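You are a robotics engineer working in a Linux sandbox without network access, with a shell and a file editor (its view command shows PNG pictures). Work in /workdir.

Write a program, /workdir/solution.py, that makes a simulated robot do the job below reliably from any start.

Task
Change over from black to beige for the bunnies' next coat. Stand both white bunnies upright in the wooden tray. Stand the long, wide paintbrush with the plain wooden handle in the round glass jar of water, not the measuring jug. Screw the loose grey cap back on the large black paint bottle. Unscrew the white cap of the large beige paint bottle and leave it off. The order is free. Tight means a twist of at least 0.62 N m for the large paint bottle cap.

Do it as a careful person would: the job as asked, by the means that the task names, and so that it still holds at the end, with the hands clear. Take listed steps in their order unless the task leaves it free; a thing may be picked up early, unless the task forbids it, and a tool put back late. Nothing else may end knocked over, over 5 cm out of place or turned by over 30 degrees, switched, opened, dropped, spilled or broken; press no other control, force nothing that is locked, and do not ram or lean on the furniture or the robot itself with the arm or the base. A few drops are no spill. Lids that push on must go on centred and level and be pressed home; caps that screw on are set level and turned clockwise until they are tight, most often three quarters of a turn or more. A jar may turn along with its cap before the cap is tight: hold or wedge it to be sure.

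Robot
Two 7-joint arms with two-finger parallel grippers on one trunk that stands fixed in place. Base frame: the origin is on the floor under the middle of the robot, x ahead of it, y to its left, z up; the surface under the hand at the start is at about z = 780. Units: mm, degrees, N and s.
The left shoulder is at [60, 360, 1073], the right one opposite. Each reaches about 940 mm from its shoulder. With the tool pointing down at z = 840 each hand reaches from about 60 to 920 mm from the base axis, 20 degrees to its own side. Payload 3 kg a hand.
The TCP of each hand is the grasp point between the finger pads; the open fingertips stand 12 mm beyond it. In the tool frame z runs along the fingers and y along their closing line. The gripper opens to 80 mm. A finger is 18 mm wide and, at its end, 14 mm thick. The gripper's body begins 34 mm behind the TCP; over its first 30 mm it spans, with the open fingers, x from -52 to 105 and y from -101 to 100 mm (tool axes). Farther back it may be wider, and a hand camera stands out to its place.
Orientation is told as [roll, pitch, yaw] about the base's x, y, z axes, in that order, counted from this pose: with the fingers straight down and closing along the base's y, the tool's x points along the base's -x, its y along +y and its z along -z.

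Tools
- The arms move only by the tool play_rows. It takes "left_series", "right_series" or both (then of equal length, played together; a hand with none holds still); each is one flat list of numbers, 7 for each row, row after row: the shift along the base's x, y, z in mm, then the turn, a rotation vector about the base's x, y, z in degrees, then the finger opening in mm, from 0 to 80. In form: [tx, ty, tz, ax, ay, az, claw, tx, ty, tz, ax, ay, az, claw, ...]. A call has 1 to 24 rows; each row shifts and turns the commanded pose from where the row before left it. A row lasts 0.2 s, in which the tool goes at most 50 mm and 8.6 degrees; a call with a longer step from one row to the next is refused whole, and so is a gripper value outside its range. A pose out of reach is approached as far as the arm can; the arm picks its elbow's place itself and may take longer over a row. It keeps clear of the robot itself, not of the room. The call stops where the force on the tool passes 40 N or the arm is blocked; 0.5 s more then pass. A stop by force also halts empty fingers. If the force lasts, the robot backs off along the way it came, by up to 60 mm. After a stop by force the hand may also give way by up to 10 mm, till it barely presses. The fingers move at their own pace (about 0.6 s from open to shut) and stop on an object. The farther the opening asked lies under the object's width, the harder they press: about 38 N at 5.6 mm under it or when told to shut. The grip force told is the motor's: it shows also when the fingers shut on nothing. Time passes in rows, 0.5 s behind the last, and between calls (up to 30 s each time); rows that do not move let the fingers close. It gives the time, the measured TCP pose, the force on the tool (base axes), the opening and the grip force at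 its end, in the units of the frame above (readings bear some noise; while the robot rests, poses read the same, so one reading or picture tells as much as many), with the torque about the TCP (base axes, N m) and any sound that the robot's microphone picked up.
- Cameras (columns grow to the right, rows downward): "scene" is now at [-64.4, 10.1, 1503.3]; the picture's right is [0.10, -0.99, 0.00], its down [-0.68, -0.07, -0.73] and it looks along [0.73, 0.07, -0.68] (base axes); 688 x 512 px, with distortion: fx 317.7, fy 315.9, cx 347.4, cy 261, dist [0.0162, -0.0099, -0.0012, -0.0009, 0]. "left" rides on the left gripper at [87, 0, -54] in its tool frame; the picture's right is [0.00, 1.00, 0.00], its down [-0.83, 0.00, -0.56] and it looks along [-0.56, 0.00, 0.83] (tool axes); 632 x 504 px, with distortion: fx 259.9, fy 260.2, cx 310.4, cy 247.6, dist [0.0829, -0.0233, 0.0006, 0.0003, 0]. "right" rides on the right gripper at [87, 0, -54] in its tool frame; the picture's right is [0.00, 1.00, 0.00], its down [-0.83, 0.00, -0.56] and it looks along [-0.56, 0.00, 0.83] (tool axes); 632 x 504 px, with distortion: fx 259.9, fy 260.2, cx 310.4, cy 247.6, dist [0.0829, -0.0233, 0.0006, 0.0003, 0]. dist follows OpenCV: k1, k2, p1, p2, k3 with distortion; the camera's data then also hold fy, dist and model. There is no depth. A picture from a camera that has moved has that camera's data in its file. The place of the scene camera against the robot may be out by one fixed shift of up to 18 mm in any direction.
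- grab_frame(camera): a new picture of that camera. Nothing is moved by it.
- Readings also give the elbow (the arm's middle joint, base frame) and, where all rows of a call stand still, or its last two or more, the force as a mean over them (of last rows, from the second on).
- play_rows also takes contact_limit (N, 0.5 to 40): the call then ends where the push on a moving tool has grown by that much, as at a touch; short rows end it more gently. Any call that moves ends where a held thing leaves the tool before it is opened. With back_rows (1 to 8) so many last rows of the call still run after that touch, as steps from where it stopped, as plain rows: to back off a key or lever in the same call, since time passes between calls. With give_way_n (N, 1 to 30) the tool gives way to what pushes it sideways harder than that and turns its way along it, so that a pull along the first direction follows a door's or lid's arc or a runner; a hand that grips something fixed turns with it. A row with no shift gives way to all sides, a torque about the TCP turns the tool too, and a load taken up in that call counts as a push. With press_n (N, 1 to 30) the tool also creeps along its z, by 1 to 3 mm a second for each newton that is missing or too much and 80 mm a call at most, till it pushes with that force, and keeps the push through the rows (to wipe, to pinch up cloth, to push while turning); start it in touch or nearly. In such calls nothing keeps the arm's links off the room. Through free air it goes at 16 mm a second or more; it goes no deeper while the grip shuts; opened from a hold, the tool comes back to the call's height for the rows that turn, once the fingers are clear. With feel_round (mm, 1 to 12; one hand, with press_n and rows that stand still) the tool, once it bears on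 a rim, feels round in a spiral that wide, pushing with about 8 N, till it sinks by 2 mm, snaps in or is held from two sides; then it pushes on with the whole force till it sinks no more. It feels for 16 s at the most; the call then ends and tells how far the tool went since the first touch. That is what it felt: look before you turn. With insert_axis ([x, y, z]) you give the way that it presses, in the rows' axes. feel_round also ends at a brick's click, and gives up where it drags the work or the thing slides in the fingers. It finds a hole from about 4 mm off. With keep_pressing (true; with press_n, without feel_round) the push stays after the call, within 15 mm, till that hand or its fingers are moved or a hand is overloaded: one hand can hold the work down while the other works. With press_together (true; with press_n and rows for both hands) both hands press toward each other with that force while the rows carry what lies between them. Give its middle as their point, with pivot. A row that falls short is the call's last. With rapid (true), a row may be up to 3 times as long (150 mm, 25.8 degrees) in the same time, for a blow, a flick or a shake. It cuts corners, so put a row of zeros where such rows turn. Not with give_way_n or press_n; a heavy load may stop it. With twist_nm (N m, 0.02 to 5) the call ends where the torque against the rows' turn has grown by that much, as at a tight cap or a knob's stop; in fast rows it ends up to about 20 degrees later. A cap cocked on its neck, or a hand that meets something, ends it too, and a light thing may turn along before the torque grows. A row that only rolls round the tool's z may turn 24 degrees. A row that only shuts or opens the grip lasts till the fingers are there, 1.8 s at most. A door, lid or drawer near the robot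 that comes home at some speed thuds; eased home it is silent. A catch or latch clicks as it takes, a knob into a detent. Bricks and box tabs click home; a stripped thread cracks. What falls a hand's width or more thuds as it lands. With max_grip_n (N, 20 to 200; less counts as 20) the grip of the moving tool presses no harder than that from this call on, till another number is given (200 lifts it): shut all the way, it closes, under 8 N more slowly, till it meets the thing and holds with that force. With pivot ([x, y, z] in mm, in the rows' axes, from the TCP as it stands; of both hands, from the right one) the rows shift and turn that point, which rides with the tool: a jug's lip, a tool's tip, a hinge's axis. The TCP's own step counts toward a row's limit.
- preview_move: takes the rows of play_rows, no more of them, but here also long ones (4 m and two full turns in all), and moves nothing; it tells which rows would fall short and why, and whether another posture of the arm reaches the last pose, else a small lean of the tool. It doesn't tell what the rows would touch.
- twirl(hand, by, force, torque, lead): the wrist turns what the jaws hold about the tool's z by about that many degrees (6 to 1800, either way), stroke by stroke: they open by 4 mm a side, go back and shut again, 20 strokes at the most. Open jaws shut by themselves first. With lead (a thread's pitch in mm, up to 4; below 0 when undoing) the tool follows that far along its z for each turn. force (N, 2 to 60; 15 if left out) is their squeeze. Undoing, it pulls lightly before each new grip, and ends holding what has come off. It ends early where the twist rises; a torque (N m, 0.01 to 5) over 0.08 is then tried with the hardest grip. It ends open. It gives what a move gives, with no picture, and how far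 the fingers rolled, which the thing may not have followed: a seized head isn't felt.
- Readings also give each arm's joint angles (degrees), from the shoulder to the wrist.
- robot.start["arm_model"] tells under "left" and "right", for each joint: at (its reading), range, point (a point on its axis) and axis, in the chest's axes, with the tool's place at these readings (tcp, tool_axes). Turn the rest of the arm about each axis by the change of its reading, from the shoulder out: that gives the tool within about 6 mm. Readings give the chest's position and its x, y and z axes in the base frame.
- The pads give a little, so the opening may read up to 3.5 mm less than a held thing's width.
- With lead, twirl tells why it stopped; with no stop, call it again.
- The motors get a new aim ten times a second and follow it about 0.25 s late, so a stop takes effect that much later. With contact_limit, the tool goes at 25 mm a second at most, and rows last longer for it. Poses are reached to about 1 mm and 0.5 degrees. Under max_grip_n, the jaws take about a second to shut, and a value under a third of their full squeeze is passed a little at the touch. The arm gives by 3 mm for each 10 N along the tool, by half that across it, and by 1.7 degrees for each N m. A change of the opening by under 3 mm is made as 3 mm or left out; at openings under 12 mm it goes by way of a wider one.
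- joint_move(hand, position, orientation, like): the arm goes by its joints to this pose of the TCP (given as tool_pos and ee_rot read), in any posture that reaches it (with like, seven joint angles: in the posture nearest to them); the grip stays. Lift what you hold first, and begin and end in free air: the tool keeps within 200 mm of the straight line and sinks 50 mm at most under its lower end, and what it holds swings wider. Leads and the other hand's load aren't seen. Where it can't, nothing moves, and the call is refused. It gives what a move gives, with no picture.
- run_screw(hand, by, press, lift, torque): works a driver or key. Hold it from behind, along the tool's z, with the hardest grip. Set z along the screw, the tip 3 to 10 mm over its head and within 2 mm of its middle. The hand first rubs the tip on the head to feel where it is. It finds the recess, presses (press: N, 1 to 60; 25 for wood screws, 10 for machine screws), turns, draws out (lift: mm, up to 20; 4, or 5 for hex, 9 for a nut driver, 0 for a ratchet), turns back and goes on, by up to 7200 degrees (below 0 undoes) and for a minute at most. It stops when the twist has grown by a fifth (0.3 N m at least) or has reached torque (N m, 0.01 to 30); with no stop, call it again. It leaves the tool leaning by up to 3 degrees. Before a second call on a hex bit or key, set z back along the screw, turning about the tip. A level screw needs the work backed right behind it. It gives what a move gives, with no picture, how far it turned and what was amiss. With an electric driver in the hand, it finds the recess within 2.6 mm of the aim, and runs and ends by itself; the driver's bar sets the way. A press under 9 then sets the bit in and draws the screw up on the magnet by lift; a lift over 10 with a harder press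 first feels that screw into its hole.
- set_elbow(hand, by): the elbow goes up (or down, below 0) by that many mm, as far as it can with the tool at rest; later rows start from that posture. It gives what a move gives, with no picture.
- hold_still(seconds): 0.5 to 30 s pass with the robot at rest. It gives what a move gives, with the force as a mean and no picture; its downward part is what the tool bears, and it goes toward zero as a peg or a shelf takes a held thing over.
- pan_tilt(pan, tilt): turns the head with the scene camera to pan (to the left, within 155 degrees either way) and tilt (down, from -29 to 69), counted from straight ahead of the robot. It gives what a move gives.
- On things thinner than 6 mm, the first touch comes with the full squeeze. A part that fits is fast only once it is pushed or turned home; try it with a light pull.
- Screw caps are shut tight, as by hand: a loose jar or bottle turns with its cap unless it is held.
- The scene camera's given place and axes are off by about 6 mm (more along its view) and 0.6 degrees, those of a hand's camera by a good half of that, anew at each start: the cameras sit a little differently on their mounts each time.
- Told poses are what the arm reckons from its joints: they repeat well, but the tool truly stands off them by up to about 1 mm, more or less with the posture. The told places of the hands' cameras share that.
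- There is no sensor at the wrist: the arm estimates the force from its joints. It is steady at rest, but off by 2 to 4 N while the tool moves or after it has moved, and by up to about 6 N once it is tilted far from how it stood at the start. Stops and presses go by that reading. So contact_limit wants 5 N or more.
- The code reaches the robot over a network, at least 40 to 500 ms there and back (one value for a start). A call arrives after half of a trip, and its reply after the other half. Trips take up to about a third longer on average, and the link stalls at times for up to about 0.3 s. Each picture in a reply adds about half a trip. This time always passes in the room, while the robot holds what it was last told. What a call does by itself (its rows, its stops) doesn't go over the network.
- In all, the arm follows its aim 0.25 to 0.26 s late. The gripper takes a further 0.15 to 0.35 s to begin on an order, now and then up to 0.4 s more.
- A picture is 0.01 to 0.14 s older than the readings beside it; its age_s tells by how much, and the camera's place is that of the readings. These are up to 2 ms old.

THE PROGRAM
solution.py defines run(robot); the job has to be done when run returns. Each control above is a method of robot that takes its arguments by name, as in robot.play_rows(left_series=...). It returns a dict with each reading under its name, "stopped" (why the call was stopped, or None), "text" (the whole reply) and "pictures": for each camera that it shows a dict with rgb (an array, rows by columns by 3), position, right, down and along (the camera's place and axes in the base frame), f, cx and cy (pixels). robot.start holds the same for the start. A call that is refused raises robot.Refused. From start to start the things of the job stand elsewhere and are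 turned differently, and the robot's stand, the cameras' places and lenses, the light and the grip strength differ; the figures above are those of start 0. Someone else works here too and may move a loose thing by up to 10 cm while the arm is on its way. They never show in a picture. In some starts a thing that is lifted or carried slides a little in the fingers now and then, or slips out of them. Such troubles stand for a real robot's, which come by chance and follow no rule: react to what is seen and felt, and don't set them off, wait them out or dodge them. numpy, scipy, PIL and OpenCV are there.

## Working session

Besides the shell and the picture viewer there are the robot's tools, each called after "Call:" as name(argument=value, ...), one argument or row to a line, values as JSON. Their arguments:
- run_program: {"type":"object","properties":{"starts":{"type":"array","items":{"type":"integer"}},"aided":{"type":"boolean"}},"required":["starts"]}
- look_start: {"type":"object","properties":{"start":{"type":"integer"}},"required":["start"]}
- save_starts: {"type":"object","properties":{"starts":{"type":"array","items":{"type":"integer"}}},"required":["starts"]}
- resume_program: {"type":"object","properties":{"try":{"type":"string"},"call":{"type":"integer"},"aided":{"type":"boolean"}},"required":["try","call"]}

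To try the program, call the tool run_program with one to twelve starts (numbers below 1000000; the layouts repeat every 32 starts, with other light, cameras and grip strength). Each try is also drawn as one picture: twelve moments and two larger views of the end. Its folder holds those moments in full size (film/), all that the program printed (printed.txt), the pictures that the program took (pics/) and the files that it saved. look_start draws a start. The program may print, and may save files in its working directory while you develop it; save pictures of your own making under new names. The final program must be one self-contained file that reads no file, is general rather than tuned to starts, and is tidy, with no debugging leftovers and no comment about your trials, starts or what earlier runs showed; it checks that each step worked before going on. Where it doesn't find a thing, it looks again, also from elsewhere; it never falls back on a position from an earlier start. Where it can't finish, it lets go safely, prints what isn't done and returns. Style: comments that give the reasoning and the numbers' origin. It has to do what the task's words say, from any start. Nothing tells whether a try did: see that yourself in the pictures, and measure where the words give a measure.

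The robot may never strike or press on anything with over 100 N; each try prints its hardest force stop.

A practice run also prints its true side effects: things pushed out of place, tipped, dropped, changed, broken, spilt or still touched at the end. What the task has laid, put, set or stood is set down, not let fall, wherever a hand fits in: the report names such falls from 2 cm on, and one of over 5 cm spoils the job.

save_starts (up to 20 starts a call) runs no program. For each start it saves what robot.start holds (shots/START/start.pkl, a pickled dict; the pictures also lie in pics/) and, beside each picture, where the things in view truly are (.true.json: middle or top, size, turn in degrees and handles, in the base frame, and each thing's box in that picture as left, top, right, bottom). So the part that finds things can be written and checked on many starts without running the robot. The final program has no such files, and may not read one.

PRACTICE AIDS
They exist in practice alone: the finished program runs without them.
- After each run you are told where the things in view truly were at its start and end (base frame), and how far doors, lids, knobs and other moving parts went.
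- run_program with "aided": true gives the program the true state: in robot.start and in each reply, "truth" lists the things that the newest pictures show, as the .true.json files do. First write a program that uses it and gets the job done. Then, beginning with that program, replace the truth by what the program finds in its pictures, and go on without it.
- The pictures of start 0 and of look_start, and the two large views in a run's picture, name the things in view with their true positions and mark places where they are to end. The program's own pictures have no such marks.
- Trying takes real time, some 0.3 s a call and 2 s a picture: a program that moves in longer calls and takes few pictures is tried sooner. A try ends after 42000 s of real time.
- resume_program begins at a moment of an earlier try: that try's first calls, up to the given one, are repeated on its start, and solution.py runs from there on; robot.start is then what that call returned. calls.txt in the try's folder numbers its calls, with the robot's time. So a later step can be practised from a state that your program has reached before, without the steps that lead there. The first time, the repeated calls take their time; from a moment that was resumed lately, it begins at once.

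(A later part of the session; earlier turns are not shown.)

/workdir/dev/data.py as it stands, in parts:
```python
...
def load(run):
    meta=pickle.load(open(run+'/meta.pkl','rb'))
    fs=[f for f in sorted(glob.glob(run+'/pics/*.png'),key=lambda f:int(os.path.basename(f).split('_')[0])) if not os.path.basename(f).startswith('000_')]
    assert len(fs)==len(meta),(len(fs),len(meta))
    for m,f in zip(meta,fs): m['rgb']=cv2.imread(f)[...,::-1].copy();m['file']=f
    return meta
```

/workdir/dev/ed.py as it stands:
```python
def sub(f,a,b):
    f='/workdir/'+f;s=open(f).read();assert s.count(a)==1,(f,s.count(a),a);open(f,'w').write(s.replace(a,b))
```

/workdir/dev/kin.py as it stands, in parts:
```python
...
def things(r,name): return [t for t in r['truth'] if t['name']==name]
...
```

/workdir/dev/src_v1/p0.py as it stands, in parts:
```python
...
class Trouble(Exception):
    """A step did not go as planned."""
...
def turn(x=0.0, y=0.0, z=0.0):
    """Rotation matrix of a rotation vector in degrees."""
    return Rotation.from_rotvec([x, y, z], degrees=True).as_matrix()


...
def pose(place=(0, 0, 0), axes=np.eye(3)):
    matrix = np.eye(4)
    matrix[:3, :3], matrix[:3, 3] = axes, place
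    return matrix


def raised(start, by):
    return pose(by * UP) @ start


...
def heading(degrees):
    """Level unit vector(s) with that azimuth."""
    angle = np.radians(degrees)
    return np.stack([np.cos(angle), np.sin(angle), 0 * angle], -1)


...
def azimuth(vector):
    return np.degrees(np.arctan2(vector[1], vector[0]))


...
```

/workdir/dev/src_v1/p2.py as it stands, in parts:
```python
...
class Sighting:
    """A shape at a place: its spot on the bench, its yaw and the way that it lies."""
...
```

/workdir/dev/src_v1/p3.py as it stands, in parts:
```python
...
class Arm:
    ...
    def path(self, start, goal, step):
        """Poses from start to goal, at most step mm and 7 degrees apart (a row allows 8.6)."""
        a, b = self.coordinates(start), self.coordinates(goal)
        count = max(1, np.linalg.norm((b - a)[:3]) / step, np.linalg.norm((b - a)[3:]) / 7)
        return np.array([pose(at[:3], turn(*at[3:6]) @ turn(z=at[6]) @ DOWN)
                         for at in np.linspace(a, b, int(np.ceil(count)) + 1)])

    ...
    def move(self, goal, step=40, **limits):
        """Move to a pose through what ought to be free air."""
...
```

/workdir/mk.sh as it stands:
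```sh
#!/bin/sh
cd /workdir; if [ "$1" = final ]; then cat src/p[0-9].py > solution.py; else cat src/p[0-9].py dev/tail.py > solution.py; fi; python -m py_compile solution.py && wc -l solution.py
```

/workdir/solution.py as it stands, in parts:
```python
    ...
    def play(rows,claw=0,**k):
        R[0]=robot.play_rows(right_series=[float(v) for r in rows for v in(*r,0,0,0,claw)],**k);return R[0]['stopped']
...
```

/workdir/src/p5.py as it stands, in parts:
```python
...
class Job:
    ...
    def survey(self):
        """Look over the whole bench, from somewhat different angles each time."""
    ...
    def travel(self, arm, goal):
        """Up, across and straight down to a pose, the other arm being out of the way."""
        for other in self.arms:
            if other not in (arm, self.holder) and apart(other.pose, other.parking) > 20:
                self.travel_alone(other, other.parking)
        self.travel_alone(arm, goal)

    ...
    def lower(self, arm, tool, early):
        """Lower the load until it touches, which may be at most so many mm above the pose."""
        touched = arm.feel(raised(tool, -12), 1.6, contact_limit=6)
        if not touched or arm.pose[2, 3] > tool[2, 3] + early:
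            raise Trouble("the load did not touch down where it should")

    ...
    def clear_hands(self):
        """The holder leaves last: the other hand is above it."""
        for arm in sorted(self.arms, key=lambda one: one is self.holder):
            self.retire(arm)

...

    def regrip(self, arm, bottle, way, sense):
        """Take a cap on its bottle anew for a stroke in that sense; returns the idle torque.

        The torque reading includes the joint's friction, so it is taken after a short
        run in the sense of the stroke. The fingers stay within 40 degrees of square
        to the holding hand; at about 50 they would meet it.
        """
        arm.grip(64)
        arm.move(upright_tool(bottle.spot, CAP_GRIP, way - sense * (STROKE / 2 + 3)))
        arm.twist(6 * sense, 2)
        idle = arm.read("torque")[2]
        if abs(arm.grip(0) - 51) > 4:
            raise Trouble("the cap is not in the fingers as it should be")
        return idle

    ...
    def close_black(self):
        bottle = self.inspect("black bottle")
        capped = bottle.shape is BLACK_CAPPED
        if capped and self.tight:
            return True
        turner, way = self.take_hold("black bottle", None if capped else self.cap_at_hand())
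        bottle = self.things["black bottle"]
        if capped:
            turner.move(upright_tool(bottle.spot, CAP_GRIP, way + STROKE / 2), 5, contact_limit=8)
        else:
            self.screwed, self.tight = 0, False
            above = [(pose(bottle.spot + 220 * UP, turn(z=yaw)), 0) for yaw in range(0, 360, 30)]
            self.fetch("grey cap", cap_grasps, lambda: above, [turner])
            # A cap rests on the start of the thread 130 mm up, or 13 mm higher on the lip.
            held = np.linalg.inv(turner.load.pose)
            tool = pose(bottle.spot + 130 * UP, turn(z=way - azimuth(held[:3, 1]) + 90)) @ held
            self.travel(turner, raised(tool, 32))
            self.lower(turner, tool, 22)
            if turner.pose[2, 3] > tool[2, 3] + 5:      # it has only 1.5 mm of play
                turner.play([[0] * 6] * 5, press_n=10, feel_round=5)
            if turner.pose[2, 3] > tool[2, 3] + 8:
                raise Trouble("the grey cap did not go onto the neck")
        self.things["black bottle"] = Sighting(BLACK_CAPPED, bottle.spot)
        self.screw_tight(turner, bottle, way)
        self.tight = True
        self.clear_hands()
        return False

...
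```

```bash
cd /workdir && python3 - <<'E'
import sys;sys.path.insert(0,'dev')
from ed import sub
sub('src/p5.py','''            # A cap rests on the start of the thread 130 mm up, or 13 mm higher on the lip.
            held = np.linalg.inv(turner.load.pose)
            tool = pose(bottle.spot + 130 * UP, turn(z=way - azimuth(held[:3, 1]) + 90)) @ held
            self.travel(turner, raised(tool, 32))
            self.lower(turner, tool, 22)
            if turner.pose[2, 3] > tool[2, 3] + 5:      # it has only 1.5 mm of play
                turner.play([[0] * 6] * 5, press_n=10, feel_round=5)
            if turner.pose[2, 3] > tool[2, 3] + 8:
                raise Trouble("the grey cap did not go onto the neck")
''','''            self.seat_cap(turner, bottle, way)
''')
sub('src/p5.py','''    def regrip(self, arm, bottle, way, sense):
''','''    def seat_cap(self, arm, bottle, way):
        """Set the held cap on the start of the thread, which is 130 mm up.

        With only 1.5 mm of play it may land 13 mm higher on the lip and has to be
        felt in. The first press is light, for a jolt can slop paint out of the bottle.
        """
        held = np.linalg.inv(arm.load.pose)
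        tool = pose(bottle.spot + 130 * UP, turn(z=way - azimuth(held[:3, 1]) + 90)) @ held
        for press in (5, 10):
            self.travel(arm, raised(tool, 32))
            self.lower(arm, tool, 22)
            if arm.pose[2, 3] > tool[2, 3] + 5:
                arm.play([[0] * 6] * 5, press_n=press, feel_round=5)
            if arm.pose[2, 3] < tool[2, 3] + 8:
                return
        raise Trouble("the grey cap did not go onto the neck")

    def regrip(self, arm, bottle, way, sense):
''')
E
cat > dev/inject_seat.py <<'E'


# dev: many fresh seatings with a forced offset
_MAXS=9000
_rng=np.random.default_rng(3);_res=[]
class _Again(Exception): pass
_low=Job.lower
def _lw(self,arm,tool,early):
    if early==22:
        tool=pose(_rng.uniform(1.3,2.0)*heading(_rng.uniform(0,360)))@tool;arm.move(raised(tool,30),5);_res[-1]+='v'
    return _low(self,arm,tool,early)
Job.lower=_lw
_pl=Arm.play
def _pp(self,rows,**k):
    t=self.readings['time'];r=_pl(self,rows,**k)
    if 'feel_round' in k: _res[-1]+='%dN/%.0fs'%(k['press_n'],self.readings['time']-t)
    return r
Arm.play=_pp
def _st(self,arm,bottle,way):
    arm.move(raised(arm.pose,30),6);self.things['black bottle']=Sighting(BLACK_OPEN,bottle.spot);self.clear_hands();raise _Again()
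Job.screw_tight=_st
def _run(robot):
    job=Job(robot);job.survey()
    for i in range(12):
        _res.append('')
        try: job.close_black()
        except _Again: pass
        except Trouble as e: _res[-1]+='!'+str(e)[:28];job.survey()
    print(*_res)
E
./mk.sh; cat dev/inject_seat.py >> solution.py
```

```text
1915 solution.py
```

Call:
run_program(
  starts=[354,356,359,361],
  aided=true,
)

```text
start 354: the program ran to its end; ended at 2059 s after 796 calls; force stops 0; side effects: none; picture: runs/060_start354/film.png
truly, at the start (base frame, mm): bunny figurine middle [568.0, 249.0, 810.0], turned -151.0 degrees; wooden tray top [385.0, 612.0, 785.0], turned -83.0 degrees; bunny figurine middle [621.0, 352.0, 810.0], turned 143.0 degrees; wide flat paintbrush middle [535.0, -156.0, 785.0], turned 82.0 degrees; rinse jar middle [430.0, -345.0, 828.0], turned 29.0 degrees; large paint bottle middle [577.0, 52.0, 851.0], turned -112.0 degrees; large paint bottle middle [459.0, 253.0, 851.0], turned 132.0 degrees; large paint bottle cap middle [459.0, 253.0, 919.0], turned 132.0 degrees; paint cup middle [625.0, -170.0, 798.0], turned -90.0 degrees; paint cup middle [645.0, -95.0, 798.0], turned -90.0 degrees; large paint bottle cap middle [420.0, -50.0, 792.0], turned -90.0 degrees; paint cup middle [663.0, -18.0, 798.0], turned -90.0 degrees; small paint bottle cap middle [810.0, -215.0, 865.0], turned -76.0 degrees; wooden stir stick middle [725.0, -250.0, 781.0], turned -86.0 degrees; small paint bottle cap middle [818.0, -283.0, 865.0], turned -91.0 degrees; small paint bottle middle [810.0, -215.0, 823.0], turned -76.0 degrees
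truly, at the end (base frame, mm): bunny figurine middle [568.0, 249.0, 810.0], turned -151.0 degrees; wooden tray top [385.0, 612.0, 785.0], turned -83.0 degrees; bunny figurine middle [621.0, 352.0, 810.0], turned 143.0 degrees; wide flat paintbrush middle [535.0, -156.0, 785.0], turned 82.0 degrees; rinse jar middle [430.0, -345.0, 828.0], turned 29.0 degrees; large paint bottle middle [586.0, 53.0, 851.0], turned -105.0 degrees; large paint bottle middle [459.0, 253.0, 851.0], turned 132.0 degrees; large paint bottle cap middle [459.0, 253.0, 919.0], turned 132.0 degrees; wooden tray middle [385.0, 612.0, 791.0], turned -83.0 degrees; banding wheel plate middle [600.0, 595.0, 820.0], turned to 0.0 degrees (shut 0.0, open 360.0); cleaning rag middle [583.0, -487.0, 781.0], its own corners [[491.0, -408.0, 781.0], [503.0, -575.0, 781.0], [670.0, -564.0, 783.0], [658.0, -397.0, 781.0]], 100% lying open; banding wheel middle [600.0, 595.0, 797.0], turned -90.0 degrees; fine paintbrush middle [753.0, -429.0, 862.0], turned 153.0 degrees; small flat paintbrush middle [772.0, -449.0, 866.0], turned -98.0 degrees; sponge middle [740.0, -535.0, 796.0]; medium flat paintbrush middle [789.0, -416.0, 875.0], turned 23.0 degrees
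truly, parts that move: banding wheel plate turns from 0 (shut) to 360 (open) degrees: 0 at the start, 0 to 0 on the way, 0 at the end
v5N/4s v5N/5s v5N/4s v5N/6s v5N/7s v5N/5s v5N/18s v5N/7s v v5N/6s v5N/5s v5N/6s
time 2059 cpu 91 pictures 128

start 356: the program ran to its end; ended at 1914 s after 734 calls; force stops 0; side effects: none; picture: runs/060_start356/film.png
truly, at the start (base frame, mm): bunny figurine middle [677.0, 251.0, 810.0], turned -164.0 degrees; wooden tray top [500.0, 294.0, 785.0], turned -75.0 degrees; bunny figurine middle [721.0, 110.0, 810.0], turned -62.0 degrees; wide flat paintbrush middle [685.0, -256.0, 785.0], turned 82.0 degrees; rinse jar middle [546.0, -267.0, 828.0], turned 15.0 degrees; large paint bottle middle [727.0, -48.0, 851.0], turned -113.0 degrees; large paint bottle middle [415.0, -143.0, 851.0], turned -141.0 degrees; large paint bottle cap middle [415.0, -143.0, 919.0], turned -141.0 degrees; large paint bottle cap middle [570.0, -150.0, 792.0], turned -90.0 degrees; paint cup middle [775.0, -270.0, 798.0], turned -90.0 degrees; paint cup middle [795.0, -195.0, 798.0], turned -90.0 degrees; wooden tray middle [500.0, 294.0, 791.0], turned -75.0 degrees; paint cup middle [813.0, -118.0, 798.0], turned -90.0 degrees
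truly, at the end (base frame, mm): bunny figurine middle [677.0, 251.0, 810.0], turned -164.0 degrees; wooden tray top [500.0, 294.0, 785.0], turned -75.0 degrees; bunny figurine middle [721.0, 110.0, 810.0], turned -62.0 degrees; wide flat paintbrush middle [685.0, -256.0, 785.0], turned 82.0 degrees; rinse jar middle [546.0, -267.0, 828.0], turned 15.0 degrees; large paint bottle middle [732.0, -46.0, 851.0], turned -108.0 degrees; large paint bottle middle [415.0, -143.0, 851.0], turned -141.0 degrees; wooden tray middle [500.0, 294.0, 791.0], turned -75.0 degrees; large paint bottle cap middle [415.0, -143.0, 919.0], turned -141.0 degrees; banding wheel plate middle [750.0, 495.0, 820.0], turned to 0.0 degrees (shut 0.0, open 360.0); cleaning rag middle [733.0, -587.0, 781.0], its own corners [[641.0, -508.0, 781.0], [653.0, -675.0, 781.0], [820.0, -664.0, 783.0], [808.0, -498.0, 781.0]], 100% lying open; banding wheel middle [750.0, 495.0, 797.0], turned -90.0 degrees
truly, parts that move: banding wheel plate turns from 0 (shut) to 360 (open) degrees: 0 at the start, 0 to 0 on the way, 0 at the end
v v5N/5s v v5N/4s v5N/5s v5N/5s !the load slipped out of the  v5N/5s v5N/17sv10N/6s v5N/5s v5N/5s v5N/4s
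time 1914 cpu 140 pictures 136

start 359: the program ran to its end; ended at 2021 s after 780 calls; force stops 0; side effects: none; picture: runs/060_start359/film.png
truly, at the start (base frame, mm): bunny figurine middle [612.0, 322.0, 810.0], turned -88.0 degrees; wooden tray top [430.0, 326.0, 785.0], turned 84.0 degrees; bunny figurine middle [712.0, 242.0, 810.0], turned 126.0 degrees; wide flat paintbrush middle [585.0, -156.0, 785.0], turned 82.0 degrees; rinse jar middle [329.0, -145.0, 828.0], turned -171.0 degrees; large paint bottle middle [627.0, 52.0, 851.0], turned -112.0 degrees; large paint bottle middle [508.0, 96.0, 851.0], turned 62.0 degrees; large paint bottle cap middle [508.0, 96.0, 919.0], turned 62.0 degrees; large paint bottle cap middle [470.0, -50.0, 792.0], turned -90.0 degrees; paint cup middle [695.0, -95.0, 798.0], turned -90.0 degrees; paint cup middle [675.0, -170.0, 798.0], turned -90.0 degrees; paint cup middle [713.0, -18.0, 798.0], turned -90.0 degrees; wooden tray middle [430.0, 326.0, 791.0], turned 84.0 degrees; lower palette sheet middle [677.0, 240.0, 780.0], its own corners [[555.0, 376.0, 783.0], [568.0, 111.0, 781.0], [792.0, 109.0, 780.0], [785.0, 390.0, 786.0]], 100% lying open; upper palette sheet middle [681.0, 233.0, 781.0], its own corners [[554.0, 370.0, 783.0], [585.0, 87.0, 786.0], [799.0, 96.0, 785.0], [784.0, 388.0, 787.0]], 100% lying open; small paint bottle cap middle [860.0, -215.0, 865.0], turned -76.0 degrees
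truly, at the end (base frame, mm): bunny figurine middle [613.0, 323.0, 810.0], turned -89.0 degrees; wooden tray top [430.0, 326.0, 785.0], turned 84.0 degrees; bunny figurine middle [711.0, 243.0, 810.0], turned 125.0 degrees; wide flat paintbrush middle [585.0, -156.0, 785.0], turned 82.0 degrees; rinse jar middle [329.0, -145.0, 828.0], turned -171.0 degrees; large paint bottle middle [627.0, 54.0, 851.0], turned -113.0 degrees; large paint bottle middle [508.0, 96.0, 851.0], turned 62.0 degrees; wooden tray middle [430.0, 326.0, 791.0], turned 84.0 degrees; banding wheel plate middle [650.0, 595.0, 820.0], turned to 0.0 degrees (shut 0.0, open 360.0); cleaning rag middle [633.0, -487.0, 781.0], its own corners [[541.0, -408.0, 781.0], [553.0, -575.0, 781.0], [720.0, -564.0, 783.0], [708.0, -397.0, 781.0]], 100% lying open; banding wheel middle [650.0, 595.0, 797.0], turned -90.0 degrees; large paint bottle cap middle [508.0, 96.0, 919.0], turned 62.0 degrees; fine paintbrush middle [803.0, -429.0, 862.0], turned 153.0 degrees
truly, parts that move: banding wheel plate turns from 0 (shut) to 360 (open) degrees: 0 at the start, 0 to 0 on the way, 0 at the end
v5N/6s v v v5N/6s v5N/7s v5N/19s v v5N/5s v v5N/6s v v5N/5s
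time 2021 cpu 88 pictures 128

start 361: the program ran to its end; ended at 1739 s after 717 calls; force stops 0; side effects: none; picture: runs/060_start361/film.png
truly, at the start (base frame, mm): bunny figurine middle [634.0, 241.0, 810.0], turned 64.0 degrees; wooden tray top [420.0, 331.0, 785.0], turned -108.0 degrees; bunny figurine middle [665.0, 153.0, 810.0], turned -60.0 degrees; wide flat paintbrush middle [635.0, -256.0, 785.0], turned 82.0 degrees; rinse jar middle [396.0, -517.0, 828.0], turned 65.0 degrees; large paint bottle middle [677.0, -48.0, 851.0], turned -113.0 degrees; large paint bottle middle [421.0, -74.0, 851.0], turned 135.0 degrees; large paint bottle cap middle [421.0, -74.0, 919.0], turned 135.0 degrees; paint cup middle [725.0, -270.0, 798.0], turned -90.0 degrees; wooden tray middle [420.0, 331.0, 791.0], turned -108.0 degrees; large paint bottle cap middle [520.0, -150.0, 792.0], turned -90.0 degrees; paint cup middle [745.0, -195.0, 798.0], turned -90.0 degrees; lower palette sheet middle [727.0, 140.0, 780.0], its own corners [[605.0, 276.0, 782.0], [618.0, 11.0, 781.0], [842.0, 9.0, 780.0], [835.0, 289.0, 787.0]], 100% lying open; fine paintbrush middle [853.0, -529.0, 862.0], turned 153.0 degrees; upper palette sheet middle [731.0, 133.0, 781.0], its own corners [[605.0, 270.0, 781.0], [635.0, -14.0, 787.0], [849.0, -5.0, 785.0], [834.0, 287.0, 787.0]], 100% lying open; small paint bottle cap middle [910.0, -315.0, 865.0], turned -76.0 degrees
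truly, at the end (base frame, mm): bunny figurine middle [634.0, 241.0, 810.0], turned 64.0 degrees; wooden tray top [420.0, 331.0, 785.0], turned -108.0 degrees; bunny figurine middle [665.0, 153.0, 810.0], turned -60.0 degrees; wide flat paintbrush middle [635.0, -256.0, 785.0], turned 82.0 degrees; rinse jar middle [396.0, -517.0, 828.0], turned 65.0 degrees; large paint bottle middle [684.0, -49.0, 851.0], turned -106.0 degrees; large paint bottle middle [421.0, -74.0, 851.0], turned 135.0 degrees; wooden tray middle [420.0, 331.0, 791.0], turned -108.0 degrees; banding wheel plate middle [700.0, 495.0, 820.0], turned to 0.0 degrees (shut 0.0, open 360.0); banding wheel middle [700.0, 495.0, 797.0], turned -90.0 degrees; cleaning rag middle [683.0, -587.0, 781.0], its own corners [[591.0, -508.0, 781.0], [603.0, -675.0, 781.0], [770.0, -664.0, 783.0], [758.0, -498.0, 781.0]], 100% lying open; large paint bottle cap middle [421.0, -74.0, 919.0], turned 135.0 degrees
truly, parts that move: banding wheel plate turns from 0 (shut) to 360 (open) degrees: 0 at the start, 0 to 0 on the way, 0 at the end
v5N/6s v v v5N/6s v5N/7s v5N/18s v5N/4s v5N/6s v5N/5s v5N/6s v5N/7s v
time 1739 cpu 80 pictures 128
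```

```bash
cd /workdir && cat mk.sh && ./mk.sh final && wc -l solution.py && awk 'length>105' solution.py | head; grep -nE '_log|pickle|truth|open\(' solution.py | head; python3 -m py_compile solution.py && cp solution.py dev/final_v3.py; diff dev/final_v2.py dev/final_v3.py
```

```text
#!/bin/sh
cd /workdir; if [ "$1" = final ]; then cat src/p[0-9].py > solution.py; else cat src/p[0-9].py dev/tail.py > solution.py; fi; python -m py_compile solution.py && wc -l solution.py
1838 solution.py
1838 solution.py
1634a1635,1651
>     def seat_cap(self, arm, bottle, way):
>         """Set the held cap on the start of the thread, which is 130 mm up.
> 
>         With only 1.5 mm of play it may land 13 mm higher on the lip and has to be
>         felt in. The first press is light, for a jolt can slop paint out of the bottle.
>         """
>         held = np.linalg.inv(arm.load.pose)
>         tool = pose(bottle.spot + 130 * UP, turn(z=way - azimuth(held[:3, 1]) + 90)) @ held
>         for press in (5, 10):
>             self.travel(arm, raised(tool, 32))
>             self.lower(arm, tool, 22)
>             if arm.pose[2, 3] > tool[2, 3] + 5:
>                 arm.play([[0] * 6] * 5, press_n=press, feel_round=5)
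>             if arm.pose[2, 3] < tool[2, 3] + 8:
>                 return
>         raise Trouble("the grey cap did not go onto the neck")
> 
1705,1713c1722
<             # A cap rests on the start of the thread 130 mm up, or 13 mm higher on the lip.
<             held = np.linalg.inv(turner.load.pose)
<             tool = pose(bottle.spot + 130 * UP, turn(z=way - azimuth(held[:3, 1]) + 90)) @ held
<             self.travel(turner, raised(tool, 32))
<             self.lower(turner, tool, 22)
<             if turner.pose[2, 3] > tool[2, 3] + 5:      # it has only 1.5 mm of play
<                 turner.play([[0] * 6] * 5, press_n=10, feel_round=5)
<             if turner.pose[2, 3] > tool[2, 3] + 8:
<                 raise Trouble("the grey cap did not go onto the neck")
---
>             self.seat_cap(turner, bottle, way)
```

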